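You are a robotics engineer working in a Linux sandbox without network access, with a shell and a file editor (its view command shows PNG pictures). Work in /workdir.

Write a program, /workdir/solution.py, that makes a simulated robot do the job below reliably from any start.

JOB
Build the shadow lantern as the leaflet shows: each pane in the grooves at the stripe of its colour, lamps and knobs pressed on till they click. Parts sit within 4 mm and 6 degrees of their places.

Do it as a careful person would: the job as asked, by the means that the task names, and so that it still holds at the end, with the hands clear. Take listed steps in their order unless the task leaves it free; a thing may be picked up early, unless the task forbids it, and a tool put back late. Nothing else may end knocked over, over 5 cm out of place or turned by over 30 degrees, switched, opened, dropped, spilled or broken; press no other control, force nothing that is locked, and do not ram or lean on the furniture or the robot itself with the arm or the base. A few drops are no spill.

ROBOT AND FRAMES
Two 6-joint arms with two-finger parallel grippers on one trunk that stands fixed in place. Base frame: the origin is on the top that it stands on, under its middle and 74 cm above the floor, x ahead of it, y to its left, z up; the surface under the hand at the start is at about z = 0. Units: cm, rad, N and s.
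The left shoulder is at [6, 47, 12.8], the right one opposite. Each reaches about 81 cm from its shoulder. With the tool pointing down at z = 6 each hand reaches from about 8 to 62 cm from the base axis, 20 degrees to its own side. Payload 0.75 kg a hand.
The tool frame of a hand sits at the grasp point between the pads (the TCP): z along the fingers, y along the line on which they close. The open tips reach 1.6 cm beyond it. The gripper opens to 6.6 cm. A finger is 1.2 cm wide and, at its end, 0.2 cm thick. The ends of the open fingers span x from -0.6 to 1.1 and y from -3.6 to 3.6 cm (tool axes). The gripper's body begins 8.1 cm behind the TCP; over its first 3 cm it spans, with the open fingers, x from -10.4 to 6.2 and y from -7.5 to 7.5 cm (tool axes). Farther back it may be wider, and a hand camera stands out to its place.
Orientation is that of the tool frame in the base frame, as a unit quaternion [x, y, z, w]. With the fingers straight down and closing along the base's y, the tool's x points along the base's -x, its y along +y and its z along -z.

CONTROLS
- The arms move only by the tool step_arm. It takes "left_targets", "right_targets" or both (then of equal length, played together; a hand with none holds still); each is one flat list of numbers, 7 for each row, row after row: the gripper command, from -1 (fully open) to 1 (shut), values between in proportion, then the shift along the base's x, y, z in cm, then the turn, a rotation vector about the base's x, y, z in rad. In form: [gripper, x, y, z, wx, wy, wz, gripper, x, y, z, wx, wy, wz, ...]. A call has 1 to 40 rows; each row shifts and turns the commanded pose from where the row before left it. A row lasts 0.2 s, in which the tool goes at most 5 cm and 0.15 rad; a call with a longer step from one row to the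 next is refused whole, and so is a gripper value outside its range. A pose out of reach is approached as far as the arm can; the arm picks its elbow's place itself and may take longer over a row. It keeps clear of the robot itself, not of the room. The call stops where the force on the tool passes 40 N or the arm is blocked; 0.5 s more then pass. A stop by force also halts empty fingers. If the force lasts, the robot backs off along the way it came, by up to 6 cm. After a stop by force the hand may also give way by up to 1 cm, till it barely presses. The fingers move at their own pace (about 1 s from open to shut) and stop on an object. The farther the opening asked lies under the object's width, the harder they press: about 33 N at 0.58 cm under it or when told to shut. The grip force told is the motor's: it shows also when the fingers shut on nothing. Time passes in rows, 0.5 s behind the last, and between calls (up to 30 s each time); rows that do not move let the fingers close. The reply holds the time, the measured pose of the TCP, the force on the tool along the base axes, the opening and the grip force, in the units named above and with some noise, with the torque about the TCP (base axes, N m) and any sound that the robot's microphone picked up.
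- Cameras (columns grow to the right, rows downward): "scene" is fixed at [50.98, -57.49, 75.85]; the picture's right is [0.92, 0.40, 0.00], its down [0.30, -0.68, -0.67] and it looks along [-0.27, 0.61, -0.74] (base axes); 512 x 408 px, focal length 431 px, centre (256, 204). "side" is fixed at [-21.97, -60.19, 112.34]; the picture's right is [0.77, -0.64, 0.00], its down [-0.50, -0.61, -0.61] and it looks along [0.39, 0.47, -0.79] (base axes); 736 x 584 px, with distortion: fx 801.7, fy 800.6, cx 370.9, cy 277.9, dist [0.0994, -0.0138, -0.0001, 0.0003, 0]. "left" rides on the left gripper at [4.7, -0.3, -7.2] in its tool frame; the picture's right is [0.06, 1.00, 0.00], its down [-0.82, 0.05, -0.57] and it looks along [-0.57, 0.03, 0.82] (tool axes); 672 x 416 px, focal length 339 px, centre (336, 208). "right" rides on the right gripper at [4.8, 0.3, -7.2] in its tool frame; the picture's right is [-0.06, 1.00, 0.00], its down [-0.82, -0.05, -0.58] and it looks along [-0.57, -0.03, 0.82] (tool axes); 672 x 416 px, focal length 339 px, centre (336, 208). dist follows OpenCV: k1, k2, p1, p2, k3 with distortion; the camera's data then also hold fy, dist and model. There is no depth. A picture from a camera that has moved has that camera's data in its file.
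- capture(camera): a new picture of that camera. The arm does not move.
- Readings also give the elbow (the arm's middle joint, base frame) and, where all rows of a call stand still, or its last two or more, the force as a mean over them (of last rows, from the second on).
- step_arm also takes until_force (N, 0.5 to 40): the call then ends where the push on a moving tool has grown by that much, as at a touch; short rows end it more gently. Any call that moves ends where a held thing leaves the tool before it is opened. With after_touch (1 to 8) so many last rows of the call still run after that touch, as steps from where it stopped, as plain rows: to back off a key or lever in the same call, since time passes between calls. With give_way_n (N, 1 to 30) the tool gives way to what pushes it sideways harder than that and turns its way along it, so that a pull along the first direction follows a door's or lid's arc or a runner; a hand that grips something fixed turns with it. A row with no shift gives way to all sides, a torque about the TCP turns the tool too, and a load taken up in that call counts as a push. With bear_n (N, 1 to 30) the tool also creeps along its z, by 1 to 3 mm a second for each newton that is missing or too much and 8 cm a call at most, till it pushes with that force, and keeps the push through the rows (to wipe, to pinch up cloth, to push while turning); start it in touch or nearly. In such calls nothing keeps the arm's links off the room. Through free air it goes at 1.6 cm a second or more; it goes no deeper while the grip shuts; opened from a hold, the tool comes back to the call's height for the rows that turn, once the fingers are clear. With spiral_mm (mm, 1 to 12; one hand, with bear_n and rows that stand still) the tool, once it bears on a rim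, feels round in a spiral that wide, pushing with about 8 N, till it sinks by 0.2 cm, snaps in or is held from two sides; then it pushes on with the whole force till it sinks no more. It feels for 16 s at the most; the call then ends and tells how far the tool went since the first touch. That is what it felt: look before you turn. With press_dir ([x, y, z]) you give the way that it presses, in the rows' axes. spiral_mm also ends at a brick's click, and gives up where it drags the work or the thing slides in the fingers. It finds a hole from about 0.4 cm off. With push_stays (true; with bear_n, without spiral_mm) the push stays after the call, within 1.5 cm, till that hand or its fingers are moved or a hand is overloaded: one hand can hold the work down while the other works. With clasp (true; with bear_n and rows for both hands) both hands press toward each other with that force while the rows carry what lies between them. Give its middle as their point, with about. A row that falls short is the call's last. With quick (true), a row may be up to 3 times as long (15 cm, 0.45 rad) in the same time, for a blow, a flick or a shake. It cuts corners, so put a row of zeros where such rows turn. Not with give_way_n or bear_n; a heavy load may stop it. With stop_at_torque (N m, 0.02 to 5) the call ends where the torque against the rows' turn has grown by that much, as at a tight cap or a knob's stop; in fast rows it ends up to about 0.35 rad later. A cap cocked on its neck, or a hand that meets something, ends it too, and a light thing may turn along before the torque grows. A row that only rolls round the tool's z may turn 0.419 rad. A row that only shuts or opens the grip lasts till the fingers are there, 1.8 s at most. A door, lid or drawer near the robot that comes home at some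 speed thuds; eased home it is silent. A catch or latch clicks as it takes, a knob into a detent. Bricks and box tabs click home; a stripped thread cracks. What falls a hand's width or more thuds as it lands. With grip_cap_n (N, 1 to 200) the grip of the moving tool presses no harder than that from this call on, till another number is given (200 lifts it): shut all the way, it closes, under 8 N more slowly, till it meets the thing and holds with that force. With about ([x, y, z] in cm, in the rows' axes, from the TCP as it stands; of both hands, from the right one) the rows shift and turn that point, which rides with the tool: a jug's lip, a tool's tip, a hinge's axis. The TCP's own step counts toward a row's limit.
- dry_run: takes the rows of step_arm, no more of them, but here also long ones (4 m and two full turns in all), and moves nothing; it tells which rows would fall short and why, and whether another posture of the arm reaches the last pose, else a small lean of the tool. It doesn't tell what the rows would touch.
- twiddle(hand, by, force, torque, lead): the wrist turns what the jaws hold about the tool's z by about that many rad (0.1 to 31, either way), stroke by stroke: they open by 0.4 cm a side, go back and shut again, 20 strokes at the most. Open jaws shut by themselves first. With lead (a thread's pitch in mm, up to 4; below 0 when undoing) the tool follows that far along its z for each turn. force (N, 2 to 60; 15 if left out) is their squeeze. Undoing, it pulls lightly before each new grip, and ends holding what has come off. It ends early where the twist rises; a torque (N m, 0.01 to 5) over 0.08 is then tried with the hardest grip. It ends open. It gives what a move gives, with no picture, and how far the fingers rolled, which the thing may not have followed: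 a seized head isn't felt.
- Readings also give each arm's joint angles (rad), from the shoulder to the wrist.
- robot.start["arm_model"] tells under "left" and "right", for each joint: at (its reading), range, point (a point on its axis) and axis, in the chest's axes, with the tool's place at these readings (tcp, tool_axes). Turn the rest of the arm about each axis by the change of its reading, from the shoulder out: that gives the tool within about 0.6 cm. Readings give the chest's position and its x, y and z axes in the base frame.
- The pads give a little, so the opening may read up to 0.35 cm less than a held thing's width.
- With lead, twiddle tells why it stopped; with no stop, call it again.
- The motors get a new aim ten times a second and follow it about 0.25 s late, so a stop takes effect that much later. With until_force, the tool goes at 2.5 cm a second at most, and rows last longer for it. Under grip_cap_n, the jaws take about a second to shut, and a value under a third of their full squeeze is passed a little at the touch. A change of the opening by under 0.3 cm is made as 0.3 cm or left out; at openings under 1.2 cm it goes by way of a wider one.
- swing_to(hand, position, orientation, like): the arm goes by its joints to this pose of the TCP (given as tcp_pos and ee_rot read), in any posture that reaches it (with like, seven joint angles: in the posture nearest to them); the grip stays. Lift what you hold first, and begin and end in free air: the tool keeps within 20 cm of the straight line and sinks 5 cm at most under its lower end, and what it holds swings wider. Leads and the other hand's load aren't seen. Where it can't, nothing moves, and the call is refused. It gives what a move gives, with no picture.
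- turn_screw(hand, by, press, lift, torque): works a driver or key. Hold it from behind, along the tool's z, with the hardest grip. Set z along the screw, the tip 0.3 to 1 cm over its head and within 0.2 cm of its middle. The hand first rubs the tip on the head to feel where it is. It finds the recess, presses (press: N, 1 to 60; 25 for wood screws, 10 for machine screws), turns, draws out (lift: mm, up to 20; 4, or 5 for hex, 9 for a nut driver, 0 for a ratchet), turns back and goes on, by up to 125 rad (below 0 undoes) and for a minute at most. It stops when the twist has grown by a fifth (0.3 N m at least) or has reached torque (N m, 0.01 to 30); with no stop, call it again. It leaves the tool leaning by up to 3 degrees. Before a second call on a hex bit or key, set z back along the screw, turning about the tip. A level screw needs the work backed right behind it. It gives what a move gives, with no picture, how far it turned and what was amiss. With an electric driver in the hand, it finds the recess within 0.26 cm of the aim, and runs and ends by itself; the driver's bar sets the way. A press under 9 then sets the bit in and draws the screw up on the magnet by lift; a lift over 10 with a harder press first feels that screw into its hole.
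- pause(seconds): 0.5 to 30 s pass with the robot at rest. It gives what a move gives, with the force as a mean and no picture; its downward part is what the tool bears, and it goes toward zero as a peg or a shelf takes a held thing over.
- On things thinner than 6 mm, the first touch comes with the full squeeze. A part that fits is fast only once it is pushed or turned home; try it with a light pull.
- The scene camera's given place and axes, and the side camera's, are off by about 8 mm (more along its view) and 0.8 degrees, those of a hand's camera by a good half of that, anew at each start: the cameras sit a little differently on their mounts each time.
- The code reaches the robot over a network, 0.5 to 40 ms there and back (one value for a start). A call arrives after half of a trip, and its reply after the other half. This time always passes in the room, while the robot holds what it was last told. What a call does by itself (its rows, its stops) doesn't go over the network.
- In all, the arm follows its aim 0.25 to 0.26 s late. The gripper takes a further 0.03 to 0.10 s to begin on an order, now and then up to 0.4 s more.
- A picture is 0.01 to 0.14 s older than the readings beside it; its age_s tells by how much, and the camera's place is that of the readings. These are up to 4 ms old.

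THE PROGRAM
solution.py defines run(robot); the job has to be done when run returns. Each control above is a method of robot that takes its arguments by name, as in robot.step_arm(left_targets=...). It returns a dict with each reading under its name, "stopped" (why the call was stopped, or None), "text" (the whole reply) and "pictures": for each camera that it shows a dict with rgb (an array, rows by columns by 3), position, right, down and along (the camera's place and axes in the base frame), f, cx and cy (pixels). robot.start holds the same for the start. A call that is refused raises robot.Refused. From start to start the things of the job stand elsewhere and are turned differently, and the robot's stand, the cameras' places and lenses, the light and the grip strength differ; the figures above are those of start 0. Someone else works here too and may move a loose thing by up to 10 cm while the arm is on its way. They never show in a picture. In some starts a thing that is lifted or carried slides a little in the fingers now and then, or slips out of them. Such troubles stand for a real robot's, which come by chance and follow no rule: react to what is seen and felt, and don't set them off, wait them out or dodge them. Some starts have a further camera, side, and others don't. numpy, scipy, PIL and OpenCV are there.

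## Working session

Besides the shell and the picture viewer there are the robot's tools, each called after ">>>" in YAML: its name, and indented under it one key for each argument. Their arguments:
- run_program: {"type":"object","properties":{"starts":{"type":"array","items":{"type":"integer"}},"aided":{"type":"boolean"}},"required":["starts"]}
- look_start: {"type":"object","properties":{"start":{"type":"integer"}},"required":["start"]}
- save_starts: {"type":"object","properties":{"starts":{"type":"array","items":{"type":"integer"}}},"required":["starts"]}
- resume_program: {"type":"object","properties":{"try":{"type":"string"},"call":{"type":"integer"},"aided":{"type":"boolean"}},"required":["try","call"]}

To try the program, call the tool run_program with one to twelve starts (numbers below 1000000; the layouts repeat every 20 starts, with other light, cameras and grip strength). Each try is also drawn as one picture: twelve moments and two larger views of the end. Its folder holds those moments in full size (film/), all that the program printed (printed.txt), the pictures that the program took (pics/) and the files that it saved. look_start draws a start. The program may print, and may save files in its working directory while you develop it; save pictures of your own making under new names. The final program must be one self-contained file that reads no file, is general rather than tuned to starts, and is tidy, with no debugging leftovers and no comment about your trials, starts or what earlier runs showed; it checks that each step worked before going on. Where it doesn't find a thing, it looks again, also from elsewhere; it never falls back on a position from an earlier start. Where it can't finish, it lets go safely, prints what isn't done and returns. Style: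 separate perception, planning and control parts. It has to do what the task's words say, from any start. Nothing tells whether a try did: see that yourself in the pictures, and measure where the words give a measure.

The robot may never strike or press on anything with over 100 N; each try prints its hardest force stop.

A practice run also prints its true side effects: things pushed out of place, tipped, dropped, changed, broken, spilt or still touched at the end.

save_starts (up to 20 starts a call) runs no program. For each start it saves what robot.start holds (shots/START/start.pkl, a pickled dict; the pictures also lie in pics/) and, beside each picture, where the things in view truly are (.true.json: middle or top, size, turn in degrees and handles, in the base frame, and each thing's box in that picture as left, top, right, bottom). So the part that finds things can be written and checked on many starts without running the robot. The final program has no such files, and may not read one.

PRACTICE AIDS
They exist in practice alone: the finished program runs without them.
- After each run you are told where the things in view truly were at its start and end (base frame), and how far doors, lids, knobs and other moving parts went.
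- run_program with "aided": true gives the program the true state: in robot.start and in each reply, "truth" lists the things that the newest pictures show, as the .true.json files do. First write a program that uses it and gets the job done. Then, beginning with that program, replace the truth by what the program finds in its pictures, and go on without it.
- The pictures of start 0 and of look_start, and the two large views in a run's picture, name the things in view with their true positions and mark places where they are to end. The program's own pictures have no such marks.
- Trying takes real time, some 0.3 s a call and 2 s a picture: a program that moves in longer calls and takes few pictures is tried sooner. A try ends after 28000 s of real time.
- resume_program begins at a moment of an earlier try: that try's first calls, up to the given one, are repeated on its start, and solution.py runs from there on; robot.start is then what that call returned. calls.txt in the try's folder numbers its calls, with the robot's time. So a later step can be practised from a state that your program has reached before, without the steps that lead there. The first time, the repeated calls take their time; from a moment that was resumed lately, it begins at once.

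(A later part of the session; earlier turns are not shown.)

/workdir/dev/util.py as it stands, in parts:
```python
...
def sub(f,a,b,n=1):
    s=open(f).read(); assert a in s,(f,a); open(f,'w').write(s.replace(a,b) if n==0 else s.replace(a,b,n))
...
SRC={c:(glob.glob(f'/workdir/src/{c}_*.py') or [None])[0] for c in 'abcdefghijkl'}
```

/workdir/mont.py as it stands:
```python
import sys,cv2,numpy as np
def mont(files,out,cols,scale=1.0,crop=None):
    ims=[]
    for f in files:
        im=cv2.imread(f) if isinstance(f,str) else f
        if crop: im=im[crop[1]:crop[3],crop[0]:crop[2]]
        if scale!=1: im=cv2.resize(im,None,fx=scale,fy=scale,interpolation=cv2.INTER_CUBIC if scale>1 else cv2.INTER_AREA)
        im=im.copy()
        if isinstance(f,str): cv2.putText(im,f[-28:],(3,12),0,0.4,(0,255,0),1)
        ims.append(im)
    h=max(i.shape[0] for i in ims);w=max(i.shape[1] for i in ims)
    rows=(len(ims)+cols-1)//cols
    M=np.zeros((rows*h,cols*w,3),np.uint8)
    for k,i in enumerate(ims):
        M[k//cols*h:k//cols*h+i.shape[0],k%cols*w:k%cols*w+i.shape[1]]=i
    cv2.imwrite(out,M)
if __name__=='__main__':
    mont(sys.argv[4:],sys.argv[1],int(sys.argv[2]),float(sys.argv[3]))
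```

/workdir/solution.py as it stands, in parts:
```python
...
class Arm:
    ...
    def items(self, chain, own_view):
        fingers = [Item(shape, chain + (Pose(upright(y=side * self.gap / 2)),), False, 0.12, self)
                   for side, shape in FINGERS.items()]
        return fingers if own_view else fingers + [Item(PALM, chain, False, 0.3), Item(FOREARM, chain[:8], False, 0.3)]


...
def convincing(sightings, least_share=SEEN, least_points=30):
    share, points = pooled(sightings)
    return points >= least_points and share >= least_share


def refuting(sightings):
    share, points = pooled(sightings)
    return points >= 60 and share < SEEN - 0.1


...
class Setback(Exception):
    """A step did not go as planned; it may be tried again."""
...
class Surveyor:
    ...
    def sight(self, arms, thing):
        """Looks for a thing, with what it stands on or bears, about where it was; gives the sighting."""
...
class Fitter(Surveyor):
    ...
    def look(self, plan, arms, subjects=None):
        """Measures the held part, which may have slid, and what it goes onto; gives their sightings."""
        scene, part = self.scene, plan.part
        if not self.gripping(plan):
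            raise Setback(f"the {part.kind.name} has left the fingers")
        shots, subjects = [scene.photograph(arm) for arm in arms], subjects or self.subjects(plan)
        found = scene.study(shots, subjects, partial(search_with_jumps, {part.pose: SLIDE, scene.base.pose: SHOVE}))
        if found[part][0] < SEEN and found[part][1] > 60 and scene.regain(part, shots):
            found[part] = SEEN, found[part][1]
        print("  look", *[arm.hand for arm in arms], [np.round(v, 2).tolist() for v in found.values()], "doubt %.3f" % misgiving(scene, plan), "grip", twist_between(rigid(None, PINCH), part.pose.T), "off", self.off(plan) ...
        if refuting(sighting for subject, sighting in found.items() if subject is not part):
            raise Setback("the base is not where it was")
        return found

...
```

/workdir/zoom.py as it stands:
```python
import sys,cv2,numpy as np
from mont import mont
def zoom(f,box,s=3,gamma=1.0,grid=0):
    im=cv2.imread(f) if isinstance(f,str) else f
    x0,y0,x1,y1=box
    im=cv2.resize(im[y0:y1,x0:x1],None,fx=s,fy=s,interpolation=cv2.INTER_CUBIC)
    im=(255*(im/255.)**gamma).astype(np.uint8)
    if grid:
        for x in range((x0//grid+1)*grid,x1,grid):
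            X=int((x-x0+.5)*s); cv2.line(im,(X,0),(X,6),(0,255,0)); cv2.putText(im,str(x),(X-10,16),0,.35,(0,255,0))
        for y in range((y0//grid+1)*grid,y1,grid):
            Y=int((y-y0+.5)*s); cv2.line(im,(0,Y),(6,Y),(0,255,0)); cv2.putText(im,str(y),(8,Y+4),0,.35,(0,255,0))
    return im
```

>>> run_program:
  starts: [650,651,652,653]
  aided: true

```text
start 650: the program ran to its end; ended at 1555 s after 789 calls; force stops 0; side effects: none; picture: runs/037_start650/film.png
truly, at the start (base frame, cm): lantern base middle [27.0, -5.2, 1.9], turned -96.0 degrees; bamboo spindle middle [37.0, -34.5, 7.2], turned -90.0 degrees; picture drum middle [28.0, -34.5, 3.9], turned -90.0 degrees; vane wheel middle [19.0, -33.5, 1.7], turned -90.0 degrees; lantern post middle [39.5, 25.0, 8.2], turned -90.0 degrees; lantern post middle [39.5, 20.0, 8.2], turned -90.0 degrees; lantern post middle [39.5, 15.0, 8.2], turned -90.0 degrees; lantern post middle [39.5, 10.0, 8.2], turned -90.0 degrees; red lantern pane middle [24.9, -23.0, 6.1], turned -90.0 degrees; yellow lantern pane middle [29.9, -23.0, 6.1], turned -90.0 degrees; red lantern pane middle [34.9, -23.0, 6.1], turned -90.0 degrees; yellow lantern pane middle [39.9, -23.0, 6.1], turned -90.0 degrees; lantern top frame middle [24.5, 12.8, 1.6], turned -90.0 degrees; little lamp middle [18.0, -19.0, 1.8], turned -90.0 degrees; little lamp middle [18.0, -23.5, 1.8], turned -90.0 degrees; gold knob middle [18.5, 26.0, 1.7], turned -90.0 degrees
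truly, at the end (base frame, cm): lantern base middle [27.0, -5.2, 1.9], turned -96.0 degrees; bamboo spindle middle [27.1, -5.2, 7.1], turned -44.0 degrees; picture drum middle [27.1, -5.2, 8.5], turned -45.0 degrees; vane wheel middle [27.0, -5.1, 12.5], turned 175.0 degrees; lantern post middle [31.4, -10.6, 8.1], turned 174.0 degrees; lantern post middle [22.6, 0.2, 8.1], turned 174.0 degrees; lantern post middle [32.4, -0.8, 8.1], turned -96.0 degrees; lantern post middle [21.6, -9.6, 8.1], turned -96.0 degrees; red lantern pane middle [31.9, -5.7, 7.8], turned -96.0 degrees; yellow lantern pane middle [27.5, -0.3, 7.8], turned 174.0 degrees; red lantern pane middle [22.1, -4.7, 7.8], turned -96.0 degrees; yellow lantern pane middle [26.5, -10.1, 7.8], turned 174.0 degrees; lantern top frame middle [27.0, -5.2, 13.8], turned -96.0 degrees; little lamp middle [26.9, -6.9, 4.2], turned -46.0 degrees; little lamp middle [27.2, -3.5, 4.2], turned -45.0 degrees; gold knob middle [22.6, 0.3, 15.5], turned -105.0 degrees
time 2279.581072330475

start 651: the program ran to its end; ended at 1640 s after 881 calls; force stops 0; side effects: none; picture: runs/037_start651/film.png
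truly, at the start (base frame, cm): lantern base middle [22.1, -0.6, 1.9], turned -98.0 degrees; bamboo spindle middle [36.3, -30.2, 7.2], turned -92.0 degrees; picture drum middle [27.3, -30.0, 3.9], turned -92.0 degrees; vane wheel middle [18.3, -28.7, 1.7], turned -92.0 degrees; lantern post middle [39.4, 29.5, 8.2], turned -92.0 degrees; lantern post middle [39.1, 24.5, 8.2], turned -92.0 degrees; lantern post middle [38.9, 19.5, 8.2], turned -92.0 degrees; lantern post middle [38.7, 14.5, 8.2], turned -92.0 degrees; red lantern pane middle [24.5, -18.4, 6.1], turned -92.0 degrees; yellow lantern pane middle [29.5, -18.5, 6.1], turned -92.0 degrees; red lantern pane middle [34.5, -18.6, 6.1], turned -92.0 degrees; yellow lantern pane middle [39.5, -18.8, 6.1], turned -92.0 degrees; lantern top frame middle [23.8, 17.9, 1.6], turned -92.0 degrees; little lamp middle [17.7, -14.2, 1.8], turned -92.0 degrees; little lamp middle [17.6, -18.7, 1.8], turned -92.0 degrees; gold knob middle [18.4, 31.4, 1.7], turned -92.0 degrees
truly, at the end (base frame, cm): lantern base middle [22.1, -0.6, 1.9], turned -98.0 degrees; bamboo spindle middle [22.1, -0.6, 7.1], turned -45.0 degrees; picture drum middle [22.1, -0.5, 8.5], turned -50.0 degrees; vane wheel middle [22.1, -0.6, 12.5], turned -109.0 degrees; lantern post middle [18.0, 4.9, 8.1], turned 172.0 degrees; lantern post middle [27.6, 3.6, 8.1], turned -97.0 degrees; lantern post middle [16.6, -4.8, 8.1], turned -98.0 degrees; lantern post middle [26.3, -6.1, 8.1], turned -98.0 degrees; red lantern pane middle [27.0, -1.3, 7.8], turned -98.0 degrees; yellow lantern pane middle [22.9, 4.3, 7.8], turned -8.0 degrees; red lantern pane middle [17.3, 0.1, 7.8], turned -98.0 degrees; yellow lantern pane middle [21.5, -5.4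, 7.8], turned 172.0 degrees; lantern top frame middle [22.1, -0.6, 13.8], turned -8.0 degrees; little lamp middle [21.9, -2.3, 4.2], turned -49.0 degrees; little lamp middle [22.3, 1.1, 4.2], turned -48.0 degrees; gold knob middle [16.6, -4.8, 15.5], turned -130.0 degrees
time 2465.0949704647064

start 652: the program ran to its end; ended at 1662 s after 735 calls; force stops 0; side effects: none; picture: runs/037_start652/film.png
truly, at the start (base frame, cm): lantern base middle [28.1, -4.3, 1.9], turned -102.0 degrees; bamboo spindle middle [37.0, -34.5, 7.2], turned -90.0 degrees; picture drum middle [28.0, -34.5, 3.9], turned -90.0 degrees; vane wheel middle [19.0, -33.5, 1.7], turned -90.0 degrees; lantern post middle [39.7, 25.1, 8.2], turned -90.0 degrees; lantern post middle [39.6, 20.1, 8.2], turned -90.0 degrees; lantern post middle [39.6, 15.1, 8.2], turned -90.0 degrees; lantern post middle [39.6, 10.1, 8.2], turned -90.0 degrees; red lantern pane middle [24.9, -23.0, 6.1], turned -90.0 degrees; yellow lantern pane middle [29.9, -23.0, 6.1], turned -90.0 degrees; red lantern pane middle [34.9, -23.0, 6.1], turned -90.0 degrees; yellow lantern pane middle [39.9, -23.0, 6.1], turned -90.0 degrees; lantern top frame middle [24.6, 13.0, 1.6], turned -90.0 degrees; little lamp middle [18.0, -19.0, 1.8], turned -90.0 degrees; little lamp middle [18.0, -23.5, 1.8], turned -90.0 degrees; gold knob middle [18.7, 26.2, 1.7], turned -90.0 degrees
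truly, at the end (base frame, cm): lantern base middle [26.8, -6.9, 1.9], turned -110.0 degrees; bamboo spindle middle [26.8, -6.9, 7.1], turned -59.0 degrees; picture drum middle [26.8, -6.9, 8.5], turned -60.0 degrees; vane wheel middle [26.8, -6.9, 12.5], turned -100.0 degrees; lantern post middle [29.7, -13.2, 8.1], turned 160.0 degrees; lantern post middle [20.5, -9.8, 8.1], turned 160.0 degrees; lantern post middle [33.1, -4.0, 8.1], turned -110.0 degrees; lantern post middle [37.0, 2.5, 8.2], turned -108.0 degrees; red lantern pane middle [25.0, -23.4, 6.1], turned -90.0 degrees; yellow lantern pane middle [30.0, -23.4, 6.1], turned -90.0 degrees; red lantern pane middle [35.0, -23.3, 6.1], turned -90.0 degrees; yellow lantern pane middle [40.0, -23.3, 6.1], turned -90.0 degrees; lantern top frame middle [23.3, 8.8, 1.6], turned -107.0 degrees; little lamp middle [26.2, -8.6, 4.2], turned -59.0 degrees; little lamp middle [27.4, -5.3, 4.2], turned -59.0 degrees; gold knob middle [21.5, 25.6, 1.2], turned -163.0 degrees
time 2087.0837655067444

start 653: the program ran to its end; ended at 1443 s after 736 calls; force stops 0; side effects: none; picture: runs/037_start653/film.png
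truly, at the start (base frame, cm): lantern base middle [21.0, -5.6, 1.9], turned -80.0 degrees; bamboo spindle middle [37.0, -34.5, 7.2], turned -90.0 degrees; picture drum middle [28.0, -34.5, 3.9], turned -90.0 degrees; vane wheel middle [19.0, -33.5, 1.7], turned -90.0 degrees; lantern post middle [39.5, 25.0, 8.2], turned -90.0 degrees; lantern post middle [39.5, 20.0, 8.2], turned -90.0 degrees; lantern post middle [39.5, 15.0, 8.2], turned -90.0 degrees; lantern post middle [39.5, 10.0, 8.2], turned -90.0 degrees; red lantern pane middle [24.9, -23.0, 6.1], turned -90.0 degrees; yellow lantern pane middle [29.9, -23.0, 6.1], turned -90.0 degrees; red lantern pane middle [34.9, -23.0, 6.1], turned -90.0 degrees; yellow lantern pane middle [39.9, -23.0, 6.1], turned -90.0 degrees; lantern top frame middle [24.5, 12.8, 1.6], turned -90.0 degrees; little lamp middle [18.0, -19.0, 1.8], turned -90.0 degrees; little lamp middle [18.0, -23.5, 1.8], turned -90.0 degrees; gold knob middle [18.5, 26.0, 1.7], turned -90.0 degrees
truly, at the end (base frame, cm): lantern base middle [21.0, -5.6, 1.9], turned -80.0 degrees; bamboo spindle middle [21.0, -5.5, 7.1], turned -49.0 degrees; picture drum middle [21.0, -5.5, 8.5], turned -50.0 degrees; vane wheel middle [21.0, -5.5, 12.5], turned -89.0 degrees; lantern post middle [26.6, -9.6, 8.1], turned -170.0 degrees; lantern post middle [15.3, -1.6, 8.1], turned -170.0 degrees; lantern post middle [25.0, 0.1, 8.1], turned -80.0 degrees; lantern post middle [16.9, -11.2, 8.1], turned -80.0 degrees; red lantern pane middle [25.8, -4.8, 7.8], turned -81.0 degrees; yellow lantern pane middle [20.1, -0.7, 7.8], turned -171.0 degrees; red lantern pane middle [16.2, -6.4, 7.8], turned -81.0 degrees; yellow lantern pane middle [21.8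, -10.4, 7.8], turned -170.0 degrees; lantern top frame middle [21.0, -5.6, 13.8], turned -80.0 degrees; little lamp middle [21.3, -7.3, 4.2], turned -30.0 degrees; little lamp middle [20.7, -3.8, 4.2], turned -30.0 degrees; gold knob middle [25.0, 0.1, 15.5], turned -89.0 degrees
time 2151.3537333011627
```

```bash
cd /workdir; for s in 650 651 652 653; do echo "== $s"; grep -n -E '^!!|Not finished|is built|relocate|line up' runs/037_start$s/out.txt | cut -c1-200; done
```

```text
== 650
143:!! FAULT post rack [-0.  5.  0.] call 216
151:!! the post is not where it was call 228
242:!! FAULT pane rack [-5.  0. -0.] call 383
250:!! the yellow pane is not where it was call 396
353:!! the base is not where it was call 564
497:The lantern is built.
== 651
160:!! FAULT post rack [-0.2 -5.  -0. ] call 248
168:!! the post is not where it was call 261
231:!! FAULT pane rack [ 5.  -0.2  0. ] call 371
236:!! the yellow pane is not where it was call 377
525:!! the knob does not find its seat call 807
571:The lantern is built.
== 652
179:!! FAULT post rack [0. 5. 0.] call 278
215:!! the post is not where it was call 335
236:    relocate post rack [   0.66 1266.  ] [39.986  2.526  7.803] 1
249:!! the post is nowhere to be seen call 451
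263:!! the post is nowhere to be seen call 521
276:!! the post is nowhere to be seen call 591
288:!! the post is nowhere to be seen call 661
303:!! the post is nowhere to be seen call 732
304:Not finished: the post could not be seated. Still to be seated: post, yellow pane, red pane, yellow pane, red pane, top frame, knob, knob, knob, knob.
== 653
194:!! FAULT post rack [ 0. -5. -0.] call 302
202:!! the post is not where it was call 314
285:!! FAULT pane rack [5. 0. 0.] call 448
293:!! the red pane is not where it was call 460
471:The lantern is built.
```

View /workdir/runs/037_start652/film.png

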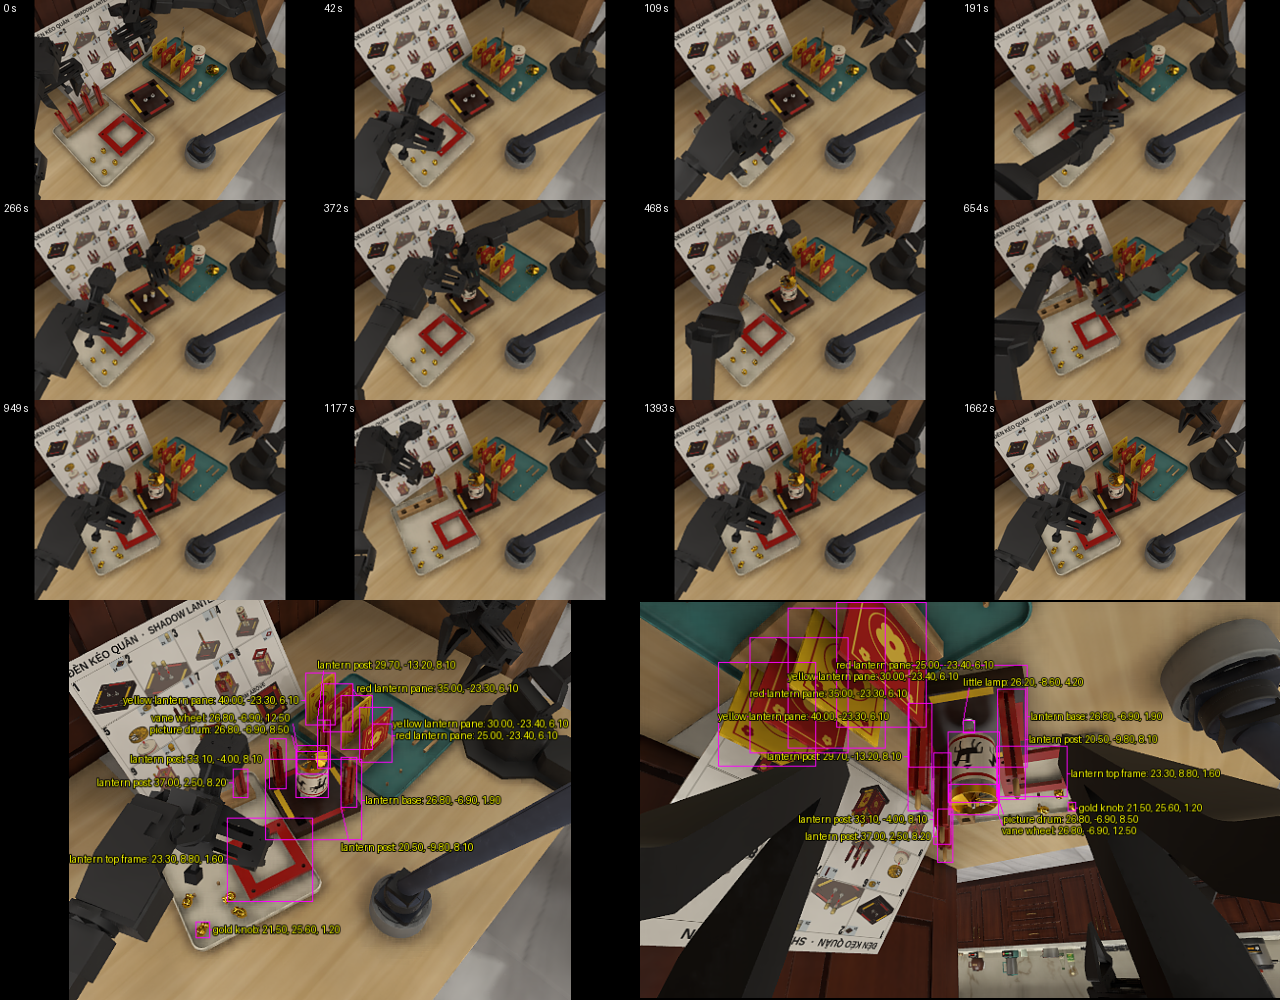

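```bash
cd /workdir && sed -n 178,250p runs/037_start652/out.txt | grep -v -E '^ +(sink|peck|hover)' | cut -c1-270; dev/p - <<'EOF'
import pickle,numpy as np
st,log=pickle.load(open('runs/037_start652/log.pkl','rb'))
for n,name,kw,r in log[277:296]:
    t=[(x['centre'],x['yaw']) for x in r.get('truth') or [] if 'post' in x['name'] or 'base' in x['name']]
    print(n,name,'L' if 'left_targets' in kw else 'R' if 'right_targets' in kw else kw.get('camera'),r.get('clock'),r.get('left_tcp_pos'),r.get('left_ft_force'),t if name=='capture' else '')
EOF
```

```text
  == done call 278 clock 587.5 true [([22.3, -8.1, 8.1], [0.6, 15.5], 169.0, 0)] mine [22.85  -7.899  8.086] base [([28.1, -4.3, 1.9], -102.0)] [28.625 -4.015 -0.041] drag [ 3. 15.  8.  4.  4.  1.]
!! FAULT post rack [0. 5. 0.] call 278
post left tilt 15 cost 0.2 [ 4.91 -4.91  0.69]
      jump 0/16  spot left post [[0.78, 9.0], [0.89, 133.0], [0.0, 0.0]] [40.075 15.395  8.13 ]
  grasp error [-0.005  0.014 -0.021 -0.002  0.003  0.001]  gap 1.71 error [ 0.002 -0.004 -0.029 -0.     0.003  0.001]
  spot right base [[0.95, 150.0], [0.0, 0.0], [0.95, 70.0], [0.97, 63.0], [0.0, 0.0], [0.96, 8.0], [0.9, 104.0], [0.93, 162.0]] [28.623 -3.961  1.957]
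      jump 5/17      jump! 24/19      jump 4/17      jump 0/7  look left [[0.78, 163.0], [0.45, 220.0]] doubt 0.959 grip [-0.033  0.    -0.064 -0.008  0.182  0.011] off [ 23.4  33.6  25.5 190.7 -53.1  25.2]
      jump! 23/17      jump 4/12  look left [[0.74, 134.0], [0.83, 82.0]] doubt 0.404 grip [-0.085 -0.006 -0.08  -0.005  0.419  0.011] off [ -8.6  29.   13.9 229.2 -56.3 118.1]
      jump! 70/25  look right [[0.98, 113.0], [0.65, 315.0]] doubt 0.102 grip [-0.099 -0.003 -0.058 -0.005  0.423  0.01 ] off [  0.   45.1  12.5 224.9 -52.3 132.4]
      jump! 92/17  look right [[0.95, 105.0], [0.9, 182.0]] doubt 0.079 grip [-0.102 -0.002 -0.054 -0.006  0.423  0.01 ] off [ -0.1  50.9  13.6 220.3 -56.2 125.9]
      jump 4/22  look right [[0.98, 101.0], [0.8, 253.0]] doubt 0.059 grip [-0.104 -0.002 -0.053 -0.006  0.422  0.009] off [ -0.3  51.1  13.8 222.  -55.6 128.7]
  == over call 297 clock 626.7 true [([32.7, -0.5, 11.0], [3.5, 18.4], -102.0, 13)] mine [33.213 -0.118 10.93 ] base [([26.8, -6.9, 1.9], -110.0)] [27.21  -6.443 -0.063] drag [ 9. 14.  7.  1.  3.  2.]
      jump 8/21      jump 0/23  look left right [[0.81, 240.0], [0.83, 266.0]] doubt 0.050 grip [-0.146  0.002 -0.013 -0.002  0.428  0.006] off [ -5.6   1.5   8.   18.6  12.7 -13.8]
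      jump 2/80  spot left right post [[0.8, 260.0], [0.0, 0.0], [0.97, 289.0], [0.9, 99.0], [0.0, 0.0], [0.0, 0.0], [0.92, 219.0], [0.93, 271.0], [0.93, 73.0]] [33.504 -3.582  8.029]
  confirm [  0.92 219.  ] [-0.014  0.005 -0.002 -0.     0.001  0.013]
  == done call 323 clock 665.0 true [([33.1, -4.0, 8.1], [0.6, 15.5], -110.0, 0)] mine [33.504 -3.582  8.029] base [([26.8, -6.9, 1.9], -110.0)] [27.194 -6.516 -0.077] drag [ 9. 14.  7.  3.  3.  3.]
post left tilt 5 cost 0.1 [4.91 4.91 0.69]
      jump 7/13      jump -3/17      jump -2/13      jump 1/13  spot left post [[0.06, 58.0], [0.17, 108.0]] [40.085 20.429  8.149]
      jump 2/17      jump -3/21      jump 4/11  spot left post [[0.17, 63.0], [0.19, 173.0]] [40.085 20.429  8.149]
      jump 10/15      jump 4/22      jump! 16/15      jump 3/16  spot left post [[0.22, 115.0], [0.28, 151.0]] [40.085 20.429  8.149]
      jump -7/18      jump -4/24      jump -3/13  spot left post [[0.25, 103.0], [0.22, 178.0]] [40.085 20.429  8.149]
      jump -4/13      jump -10/18      jump -1/13      jump 3/13  spot left post [[0.29, 74.0], [0.47, 106.0]] [40.085 20.429  8.149]
Setback: the post is not where it was.
!! the post is not where it was call 335
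  spot right base [[0.98, 250.0], [0.86, 7.0], [0.95, 150.0], [0.92, 123.0], [0.0, 0.0], [0.8, 5.0], [0.91, 99.0], [0.99, 84.0], [0.9, 174.0]] [27.236 -6.559  1.935]
      jump -8/26      jump 9/20  spot left post rack [[0.19, 103.0], [0.16, 218.0]] [40.089 22.918  1.424]
      jump 2/24      jump 2/18  spot left post rack [[0.14, 100.0], [0.23, 179.0]] [40.089 22.918  1.424]
      jump -5/25      jump 1/13  spot left post rack [[0.31, 101.0], [0.23, 198.0]] [40.089 22.918  1.424]
      jump! 26/19      jump 4/16  spot left post rack [[0.17, 93.0], [0.31, 146.0]] [40.089 22.918  1.424]
    post rack [40.2 11.8] [  0.57 847.  ]
    post rack [39.8 10.9] [   0.4 1257. ]
    post rack [38.  11.4] [  0.38 833.  ]
    post rack [42.9 13.2] [   0.29 1007.  ]
    post rack [42.  11.4] [  0.31 864.  ]
    post rack [38.  10.9] [  0.4 897. ]
    post rack [39.8 10.9] [  0.39 965.  ]
    post rack [42.9 11.4] [  0.23 931.  ]
    post rack [41.1 15. ] [   0.28 1062.  ]
    post rack [42.9 10.9] [  0.32 907.  ]
    post rack [42.  16.3] [  0.21 992.  ]
    post rack [42.9 10.9] [  0.29 826.  ]
    post rack [42.9 11.4] [   0.27 1049.  ]
    post rack [34.9  3.4] [  0.59 818.  ]
    post rack [39.9  2.9] [  0.7 824. ]
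    relocate post rack [   0.66 1266.  ] [39.986  2.526  7.803] 1
      jump 3/24  spot left post [[0.15, 100.0], [0.97, 174.0]] [37.653  3.199  7.995]
      jump 11/18  spot left post [[0.12, 76.0], [0.99, 105.0]] [37.719  3.276  7.979]
      jump 8/24  spot left post [[0.18, 94.0], [0.97, 183.0]] [37.698  3.215  7.978]
      jump 10/20  spot left post [[0.3, 114.0], [0.97, 102.0]] [37.646  3.181  7.97 ]
    post [39.6 12.8] [  0.46 717.  ]
    post [39.6 12.8] [  0.44 706.  ]
    post [28.9  1.2] [  0.3 666. ]
    post [40.1 13.3] [  0.45 760.  ]
    post [21.7  4.8] [  0.4 450. ]
    post [20.3  5.2] [  0.39 412.  ]
    post [41.  16.5] [  0.4 714. ]
Setback: the post is nowhere to be seen.
!! the post is nowhere to be seen call 451
  spot right base [[0.99, 259.0], [1.0, 6.0], [0.96, 172.0], [0.97, 120.0], [0.0, 0.0], [0.73, 5.0], [0.88, 105.0], [0.98, 81.0], [0.92, 174.0]] [27.237 -6.557  1.933]
278 capture right None None None [([28.1, -4.3, 1.9], -102.0), ([31.9, -10.1, 8.1], 169.0), ([22.3, -8.1, 8.1], 169.0), ([39.6, 15.0, 8.2], -90.0), ([39.6, 10.0, 8.2], -90.0)]
279 step_arm R 595.2 [22.52, -7.1, 18.62] [-0.3, 1.2, -0.5] 
280 step_arm L 599.0 [39.59, 15.89, 19.18] [0.6, 0.4, -1.3] 
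281 step_arm L 599.9 [39.44, 15.94, 19.16] [-2.7, 1.2, -2.4] 
282 capture left None None None [([28.1, -4.3, 1.9], -102.0), ([31.9, -10.1, 8.1], 169.0), ([22.3, -8.1, 8.1], 169.0), ([39.6, 15.0, 8.2], -90.0), ([39.6, 10.0, 8.2], -90.0)]
283 step_arm L 602.5 [39.67, 15.2, 15.22] [-0.4, 0.9, -0.7] 
284 step_arm L 604.7 [39.61, 14.88, 13.0] [-1.5, 0.9, -1.1] 
285 step_arm L 605.6 [39.6, 14.88, 13.01] [-0.5, -0.1, 0.0] 
286 step_arm L 607.7 [39.64, 14.92, 16.27] [-0.1, -0.7, -0.9] 
287 capture right None None None [([28.1, -4.3, 1.9], -102.0), ([31.9, -10.1, 8.1], 169.0), ([22.3, -8.1, 8.1], 169.0), ([39.7, 15.0, 11.4], -90.0), ([39.6, 10.0, 8.2], -90.0)]
288 step_arm L 610.7 [35.53, 0.6, 16.86] [5.1, 0.8, 3.1] 
289 capture left None None None [([26.9, -6.8, 1.9], -109.0), ([29.9, -13.0, 8.1], 161.0), ([20.6, -9.8, 8.1], 161.0), ([35.9, 1.5, 12.2], -99.0), ([36.8, 0.2, 8.7], -109.0)]
290 step_arm L 613.9 [32.56, -1.22, 15.67] [0.7, -0.6, 0.5] 
291 capture left None None None [([26.8, -6.9, 1.9], -110.0), ([29.7, -13.2, 8.1], 160.0), ([20.5, -9.8, 8.1], 160.0), ([32.7, -0.5, 10.9], -102.0), ([37.0, 2.5, 8.2], -108.0)]
292 step_arm R 620.3 [32.52, -1.22, 15.69] [0.9, 0.0, -1.0] 
293 capture right None None None [([26.8, -6.9, 1.9], -110.0), ([29.7, -13.2, 8.1], 160.0), ([20.5, -9.8, 8.1], 160.0), ([32.7, -0.5, 11.0], -102.0), ([37.0, 2.5, 8.2], -108.0)]
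294 step_arm R 623.8 [32.51, -1.22, 15.7] [0.1, 0.1, 0.4] 
295 capture right None None None [([26.8, -6.9, 1.9], -110.0), ([29.7, -13.2, 8.1], 160.0), ([20.5, -9.8, 8.1], 160.0), ([32.7, -0.5, 11.0], -102.0), ([37.0, 2.5, 8.2], -108.0)]
296 step_arm R 626.7 [32.5, -1.2, 15.7] [-0.8, 0.1, -0.1] 
```

```bash
cd /workdir && sed -n 470,545p runs/037_start651/out.txt | grep -v -E '^ +(sink)' | cut -c1-230 | head -60; echo ....; sed -n 349,354p runs/037_start650/out.txt | cut -c1-300
```

```text
   peck 5 [0.4 1.1]    hover [1.7 1.3 2. ]    hover [-1.9 -1.3 -0.4]    hover [ 0.1  0.  -0.9]
  look left [[0.96, 25.0], [1.0, 33.0], [0.78, 49.0]] doubt 0.139 grip [-0.28   0.03  -0.048 -0.006  0.054  0.   ] off [ 0.7  0.3 11.3 -0.6  0.3  1.2]
  look right [[0.87, 15.0], [0.0, 0.0], [0.75, 16.0]] doubt 0.082 grip [-0.297  0.032 -0.02  -0.006  0.053  0.   ] off [ 1.1 -0.7 10.8  0.  -1.4  0.3]
  look right [[0.69, 16.0], [0.0, 0.0], [0.76, 20.0]] doubt 0.072 grip [-0.295  0.032 -0.022 -0.007  0.052  0.   ] off [ 1.  -0.7 10.9 -2.3 -1.3  0.6]
      jump 5/8  look right [[0.87, 15.0], [0.0, 0.0], [0.2, 15.0]] doubt 0.071 grip [-0.291  0.031 -0.027 -0.007  0.048  0.   ] off [ 1.  -0.4 11.3 -5.5 -3.4  0.8]
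  == over call 753 clock 1435.6 true [([16.6, -4.8, 15.5], [14.2, 16.7], -130.0, 0)] mine [27.055  4.151 17.743] base [([22.1, -0.6, 1.9], -98.0)] [21.502 -0.181 -0.116] drag [ 3. 13.  7.  2.  2.  3.]
   peck 0 [ 0. -0.]    hover [ 1.1 -0.4 -1. ]    hover [0.8 0.1 1.9]
   peck 1 [0. 0.]    hover [ 0.2  1.1 -1.1]    hover [ 0.   0.4 -1.2]
   peck 2 [-0.5 -0.3]    hover [ 0.   0.9 -2.2]    hover [ 0.3 -0.3  3.2]    hover [-0.1 -0.2 -0.6]
      jump 0/13  look left right [[0.83, 40.0], [1.0, 37.0], [0.64, 60.0]] doubt 0.069 grip [-0.302  0.028  0.002 -0.009  0.049  0.   ] off [-0.8  0.1  9.8  1.5 -0.5  1.3]
   peck 3 [ 0.8 -0.2]    hover [-0.1  0.3 -0.5]
   peck 4 [-0.6  0.8]    hover [0.2 0.3 0.5]
   peck 5 [-0.2 -1.2]    hover [0.1 0.7 1.4]
      jump 0/13  look left right [[0.88, 41.0], [1.0, 35.0], [0.67, 61.0]] doubt 0.067 grip [-0.309  0.028 -0.008 -0.01   0.051  0.   ] off [-0.2 -0.2 11.3  1.2 -0.5 -1.6]
   peck 6 [1.  0.9]    hover [-0.5 -0.2 -0.2]
   peck 7 [-1.5  0.1]    hover [-1.   0.   3.2]    hover [-0.2 -0.3 -1.7]
   peck 8 [ 1.1 -1.1]    hover [ 0.  -0.1 -0.5]
      jump 1/13  look left right [[0.87, 40.0], [1.0, 33.0], [0.61, 63.0]] doubt 0.071 grip [-0.3    0.026 -0.02  -0.011  0.051  0.   ] off [ 0.8  0.6 11.6 -3.4 -2.6  2.5]
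   peck 9 [-0.1  1.7]    hover [ 0.2 -0.1 -2. ]
Setback: the knob does not find its seat.
!! the knob does not find its seat call 807
      jump 1/59  spot right base [[1.0, 167.0], [0.0, 0.0], [0.9, 21.0], [0.99, 11.0], [1.0, 109.0], [0.86, 7.0], [0.0, 0.0], [0.78, 75.0], [0.0, 0.0], [0.0, 0.0], [0.97, 82.0], [0.99, 74.0], [0.92, 13.0], [0.93, 15.0], [0.75, 257
      jump -3/8  look left [[0.62, 24.0]] doubt 0.702 grip [-0.295  0.018 -0.092 -0.011  0.044  0.   ] off [-123.7  184.    85.2 -418.1 -223.9 -234. ]
      jump 3/41  spot right base [[0.96, 135.0], [0.97, 4.0], [0.79, 8.0], [0.0, 0.0], [1.0, 64.0], [1.0, 4.0], [0.0, 0.0], [0.85, 29.0], [0.0, 0.0], [0.0, 0.0], [0.97, 69.0], [0.98, 71.0], [0.6, 10.0], [0.86, 7.0], [0.77, 130.0],
  look left [[0.84, 25.0], [1.0, 39.0], [0.88, 45.0]] doubt 0.143 grip [-0.276  0.014 -0.08  -0.008  0.053  0.   ] off [ 4.4  3.8 11.9 15.9 26.9 -5.8]
  look left [[0.91, 23.0], [1.0, 34.0], [0.85, 40.0]] doubt 0.115 grip [-0.266  0.016 -0.093 -0.009  0.053  0.   ] off [ 2.  -1.1  6.9  3.4  5.5 -1.2]
  look right [[0.82, 17.0], [0.0, 0.0], [0.99, 64.0]] doubt 0.080 grip [-0.213  0.01  -0.168 -0.01   0.039  0.   ] off [ 1.3 -0.3  9.  -8.7 -3.2 -2.1]
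  look right [[0.81, 16.0], [0.0, 0.0], [0.51, 16.0]] doubt 0.089 grip [-0.207  0.009 -0.177 -0.01   0.035  0.   ] off [  1.   -0.3   9.4 -13.1  -6.7  -2.5]
  look right [[1.0, 17.0], [0.0, 0.0], [0.61, 14.0]] doubt 0.064 grip [-0.195  0.009 -0.194 -0.01   0.033  0.   ] off [  0.5   0.2   9.4 -17.5  -9.5  -2.5]
  == over call 827 clock 1548.1 true [([16.6, -4.8, 15.5], [14.2, 16.7], -130.0, 0)] mine [27.443  3.895 17.546] base [([22.1, -0.6, 1.9], -98.0)] [21.845 -0.359 -0.111] drag [ 2. 15.  8.  3.  2.  3.]
   peck 0 [-0. -0.]    hover [ 0.9 -1.   0.3]    hover [-0.1 -0.3  0.9]
    push 10 [ -0.7  -0.2 -11.3  -7.   -3.    1.8] F [ 1.2 -0.5  9.1]
    push 15 [ -0.9   0.7 -11.5  -1.9  -1.8   2.1] F [-1.1  1.9 13.6]
    push 20 [ -0.5   0.5 -11.8  -1.7  -3.3   1.9] F [ 0.   0.1 17.9]
      text ['heard: snap']
    push 25 [  0.    0.9 -13.    0.   -4.8   1. ] F [ 0.5  0.4 21.3]
      jump 2/66      jump 2/65      jump -1/62  spot left right knob [[1.0, 33.0], [0.77, 36.0], [0.92, 46.0], [0.47, 43.0], [1.0, 29.0], [1.0, 13.0], [0.63, 30.0], [0.76, 212.0], [0.0, 0.0], [0.0, 0.0], [0.02, 13.0], [0.0, 0.0], 
....
  grasp error [ 0.187  0.172 -0.019 -0.002  0.001 -0.001]  gap 0.2 error [ 0.163  0.165 -0.036 -0.003 -0.002 -0.003]
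      jump -1/51  spot left base [[0.97, 131.0], [0.95, 20.0], [0.94, 80.0], [0.92, 43.0], [1.0, 4.0], [0.0, 0.0], [0.78, 60.0], [0.0, 0.0], [0.0, 0.0], [0.56, 91.0], [0.9, 92.0], [0.87, 173.0], [0.74, 32.0]] [27.155 -5.053  1.867]
      jump 7/13      jump 7/12  look right [[0.92, 31.0], [0.0, 15.0], [0.0, 0.0], [0.5, 87.0]] doubt 0.732 grip [-0.    -0.001  0.07   0.005  0.01  -0.002] off [-4.4 -0.5 36.  -7.3 12.1  1.2]
Setback: the base is not where it was.
!! the base is not where it was call 564
      jump 1/60  spot left base [[1.0, 156.0], [0.85, 38.0], [0.91, 150.0], [0.79, 32.0], [0.86, 7.0], [0.63, 19.0], [0.88, 122.0], [0.0, 0.0], [0.0, 0.0], [0.56, 100.0], [0.88, 138.0], [0.92, 61.0], [0.71, 61.0]] [27.124 -4.97   1.875]
```

```bash
cd /workdir && dev/p - <<'EOF'
from util import *
sub(SRC['k'],'''        if refuting(sighting for subject, sighting in found.items() if subject is not part):
            raise Setback("the base is not where it was")
''','''        surroundings = [sighting for subject, sighting in found.items() if subject is not part]
        if refuting(surroundings) and not convincing([self.sight(self.drives, scene.base)]):
            raise Setback("the base is not where it was")
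''')
EOF
dev/p dev/final.py | tail -1; grep -c -E 'DBG|# ALT|truth|open\(|pickle|mark\(' solution.py; grep -n '#' solution.py | grep -v '====' | cut -c1-170; cp solution.py old/final_a.py
```

```text
long lines 0
0
21:# Geometry: rigid transforms are 4 x 4 matrices; lengths are in cm, angles in rad
160:# Perception 1: shapes, as sampled edges and convex solids
163:# How the inner side of an edge differs from the outer one: weights on log R, G, B, and on any change at all.
295:# Perception 2: the kit and the gripper
298:DECK = 2.4     # the height of the base's top
299:CORNER = 4.91  # from the base's middle to a post's axis, along x and along y
435:# Perception 3: one joint belief about all poses, corrected by the edges in pictures
438:JUMP_STRAIN = 15  # the chi-square beyond which a correction speaks for a jump
594:    BIAS = np.array([0.35, 0.15, 0.15])  # px, common to all points: across the edges, rightward, downward
827:# The kit: how each kind of part rests, is held and is seated
830:TRAY = 0.4  # the height of the trays' floors
838:    period: float        # the turn that leaves it the same; 0 for a round part
839:    rest: float          # the height of its foot as the kit comes
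840:    lift: float = 0      # how far it must rise to come free
841:    width: float = 0     # between the pads
842:    pinches: tuple = ()  # (x, y, z, azimuth) of the points where it may be held
843:    tip: float = 0       # the height of the point that finds the seat
844:    entry: float = 0     # how far over its seat it first meets the rim
845:    clear: float = 0     # how far over its seat it may come in from the side
846:    perch: float = 1.1   # how far over the rim it is measured, clear of all that stands beside its way in
848:    soft: bool = False   # it gives in the grip
849:    press: float = 0     # the most that its click may take, in N
850:    host: object = None  # the kind of part that it is set on, if not the base
851:    span: float = 0      # from its axis to the points that must find the seat
916:# The leaflet's steps in their order: each lists kinds of parts with their seats on the base.
938:    filler: Shape  # what any of its parts looks like
955:# Kinematics: the arm as its motors read it, and as it truly stands
960:# The swing stops short, so that the right arm can always fold back past the cabinet.
963:LEEWAY = 0.14  # how far a move may go past the range that plans keep to
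966:PAD_GIVE = 0.12  # how much narrower than a softly held thing the opening reads
968:# How far each link may truly lie from its nominal place, shoulder to tool: cm, then rad.
973:WANDER = 0.15  # the share of these errors that is new after a travel of one radian
1098:# Perception 4: the scene, and finding things in it
1104:SLIDE = np.array([0.3, 0.02, 0.4, 0.004, 0.06, 0.004])  # how far a part may slide between the pads
1105:SHOVE = spread(0.5, 0.05, 0.3, 2.5)                     # how far a touch may move what stands free
1106:SLIP = spread(0.4, 0.4, 2.5, 2.5)                       # how far a part may sit beside its slot or seat
1107:ROUGH = spread(0.5, 0.06, 0.3, 2)                       # how well a sweep places what stands as the kit comes
1108:BASE_DOUBT = spread(1.0, 0.06, 0.3, 4)                  # the same before the arms' errors are known
1112:SEEN = 0.55   # the share of a thing's edges that must be found where it is expected
1113:CLEAR = 0.63  # and where it is searched for
1368:# Planning: free space, routes, viewpoints and grasps
1371:PINCH = np.array([0.35, 0, 1.0])  # the middle of the pads in the tool's frame
1372:ROOM = 1.6                        # the gap kept on the way
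1373:HUBS = ((25, 22, 28, 0.9), (30, 35, 27, 0.4), (24, 8, 33, 1.1), (22, 25, 38, 0.9))  # x, y, z, azimuth, left arm
1378:CABINET = Solid(list(itertools.product((12.5, 90), (-100, -56.5), (0, 90))))  # past the table's right end
1497:    turn: float       # about the part's axis: the side from which it is taken
1498:    pinch: np.ndarray  # the pads' middle and the tool's axes, in the part's frame so turned
1499:    seat: np.ndarray   # on the base, turned to suit the arm
1500:    lift: float        # how far the part must rise to come free
1502:    origin: np.ndarray = None  # the part's pose when it was taken
1503:    views: list = field(default_factory=list)  # the other arm's postures from which it has been measured
1623:# Control 1: moving soft, sticky joints
1640:    DRIFT = np.array([0.006, 0.018, 0.012, 0.008, 0.01, 0.01])   # of the sag, with the arm's travel
1641:    STIFFNESS = np.array([100, 265, 290, 55, 110, 20]) * 100.0   # N cm / rad
1744:# Control 2: looking around
1747:# Viewpoints as (swing, tilt, distance); the swing is outward for positive values.
1749:TRAY_VIEWS = {  # each with its target
1897:# Control 3: taking a part and seating it
1900:PECKS = (4, 6, 10)  # how often a part is lowered after each measurement from new sides
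2157:            self.presume_seated(plan)  # so that the next look, from elsewhere, judges afresh
2162:# The job: the leaflet's steps, and what to do after a setback
```

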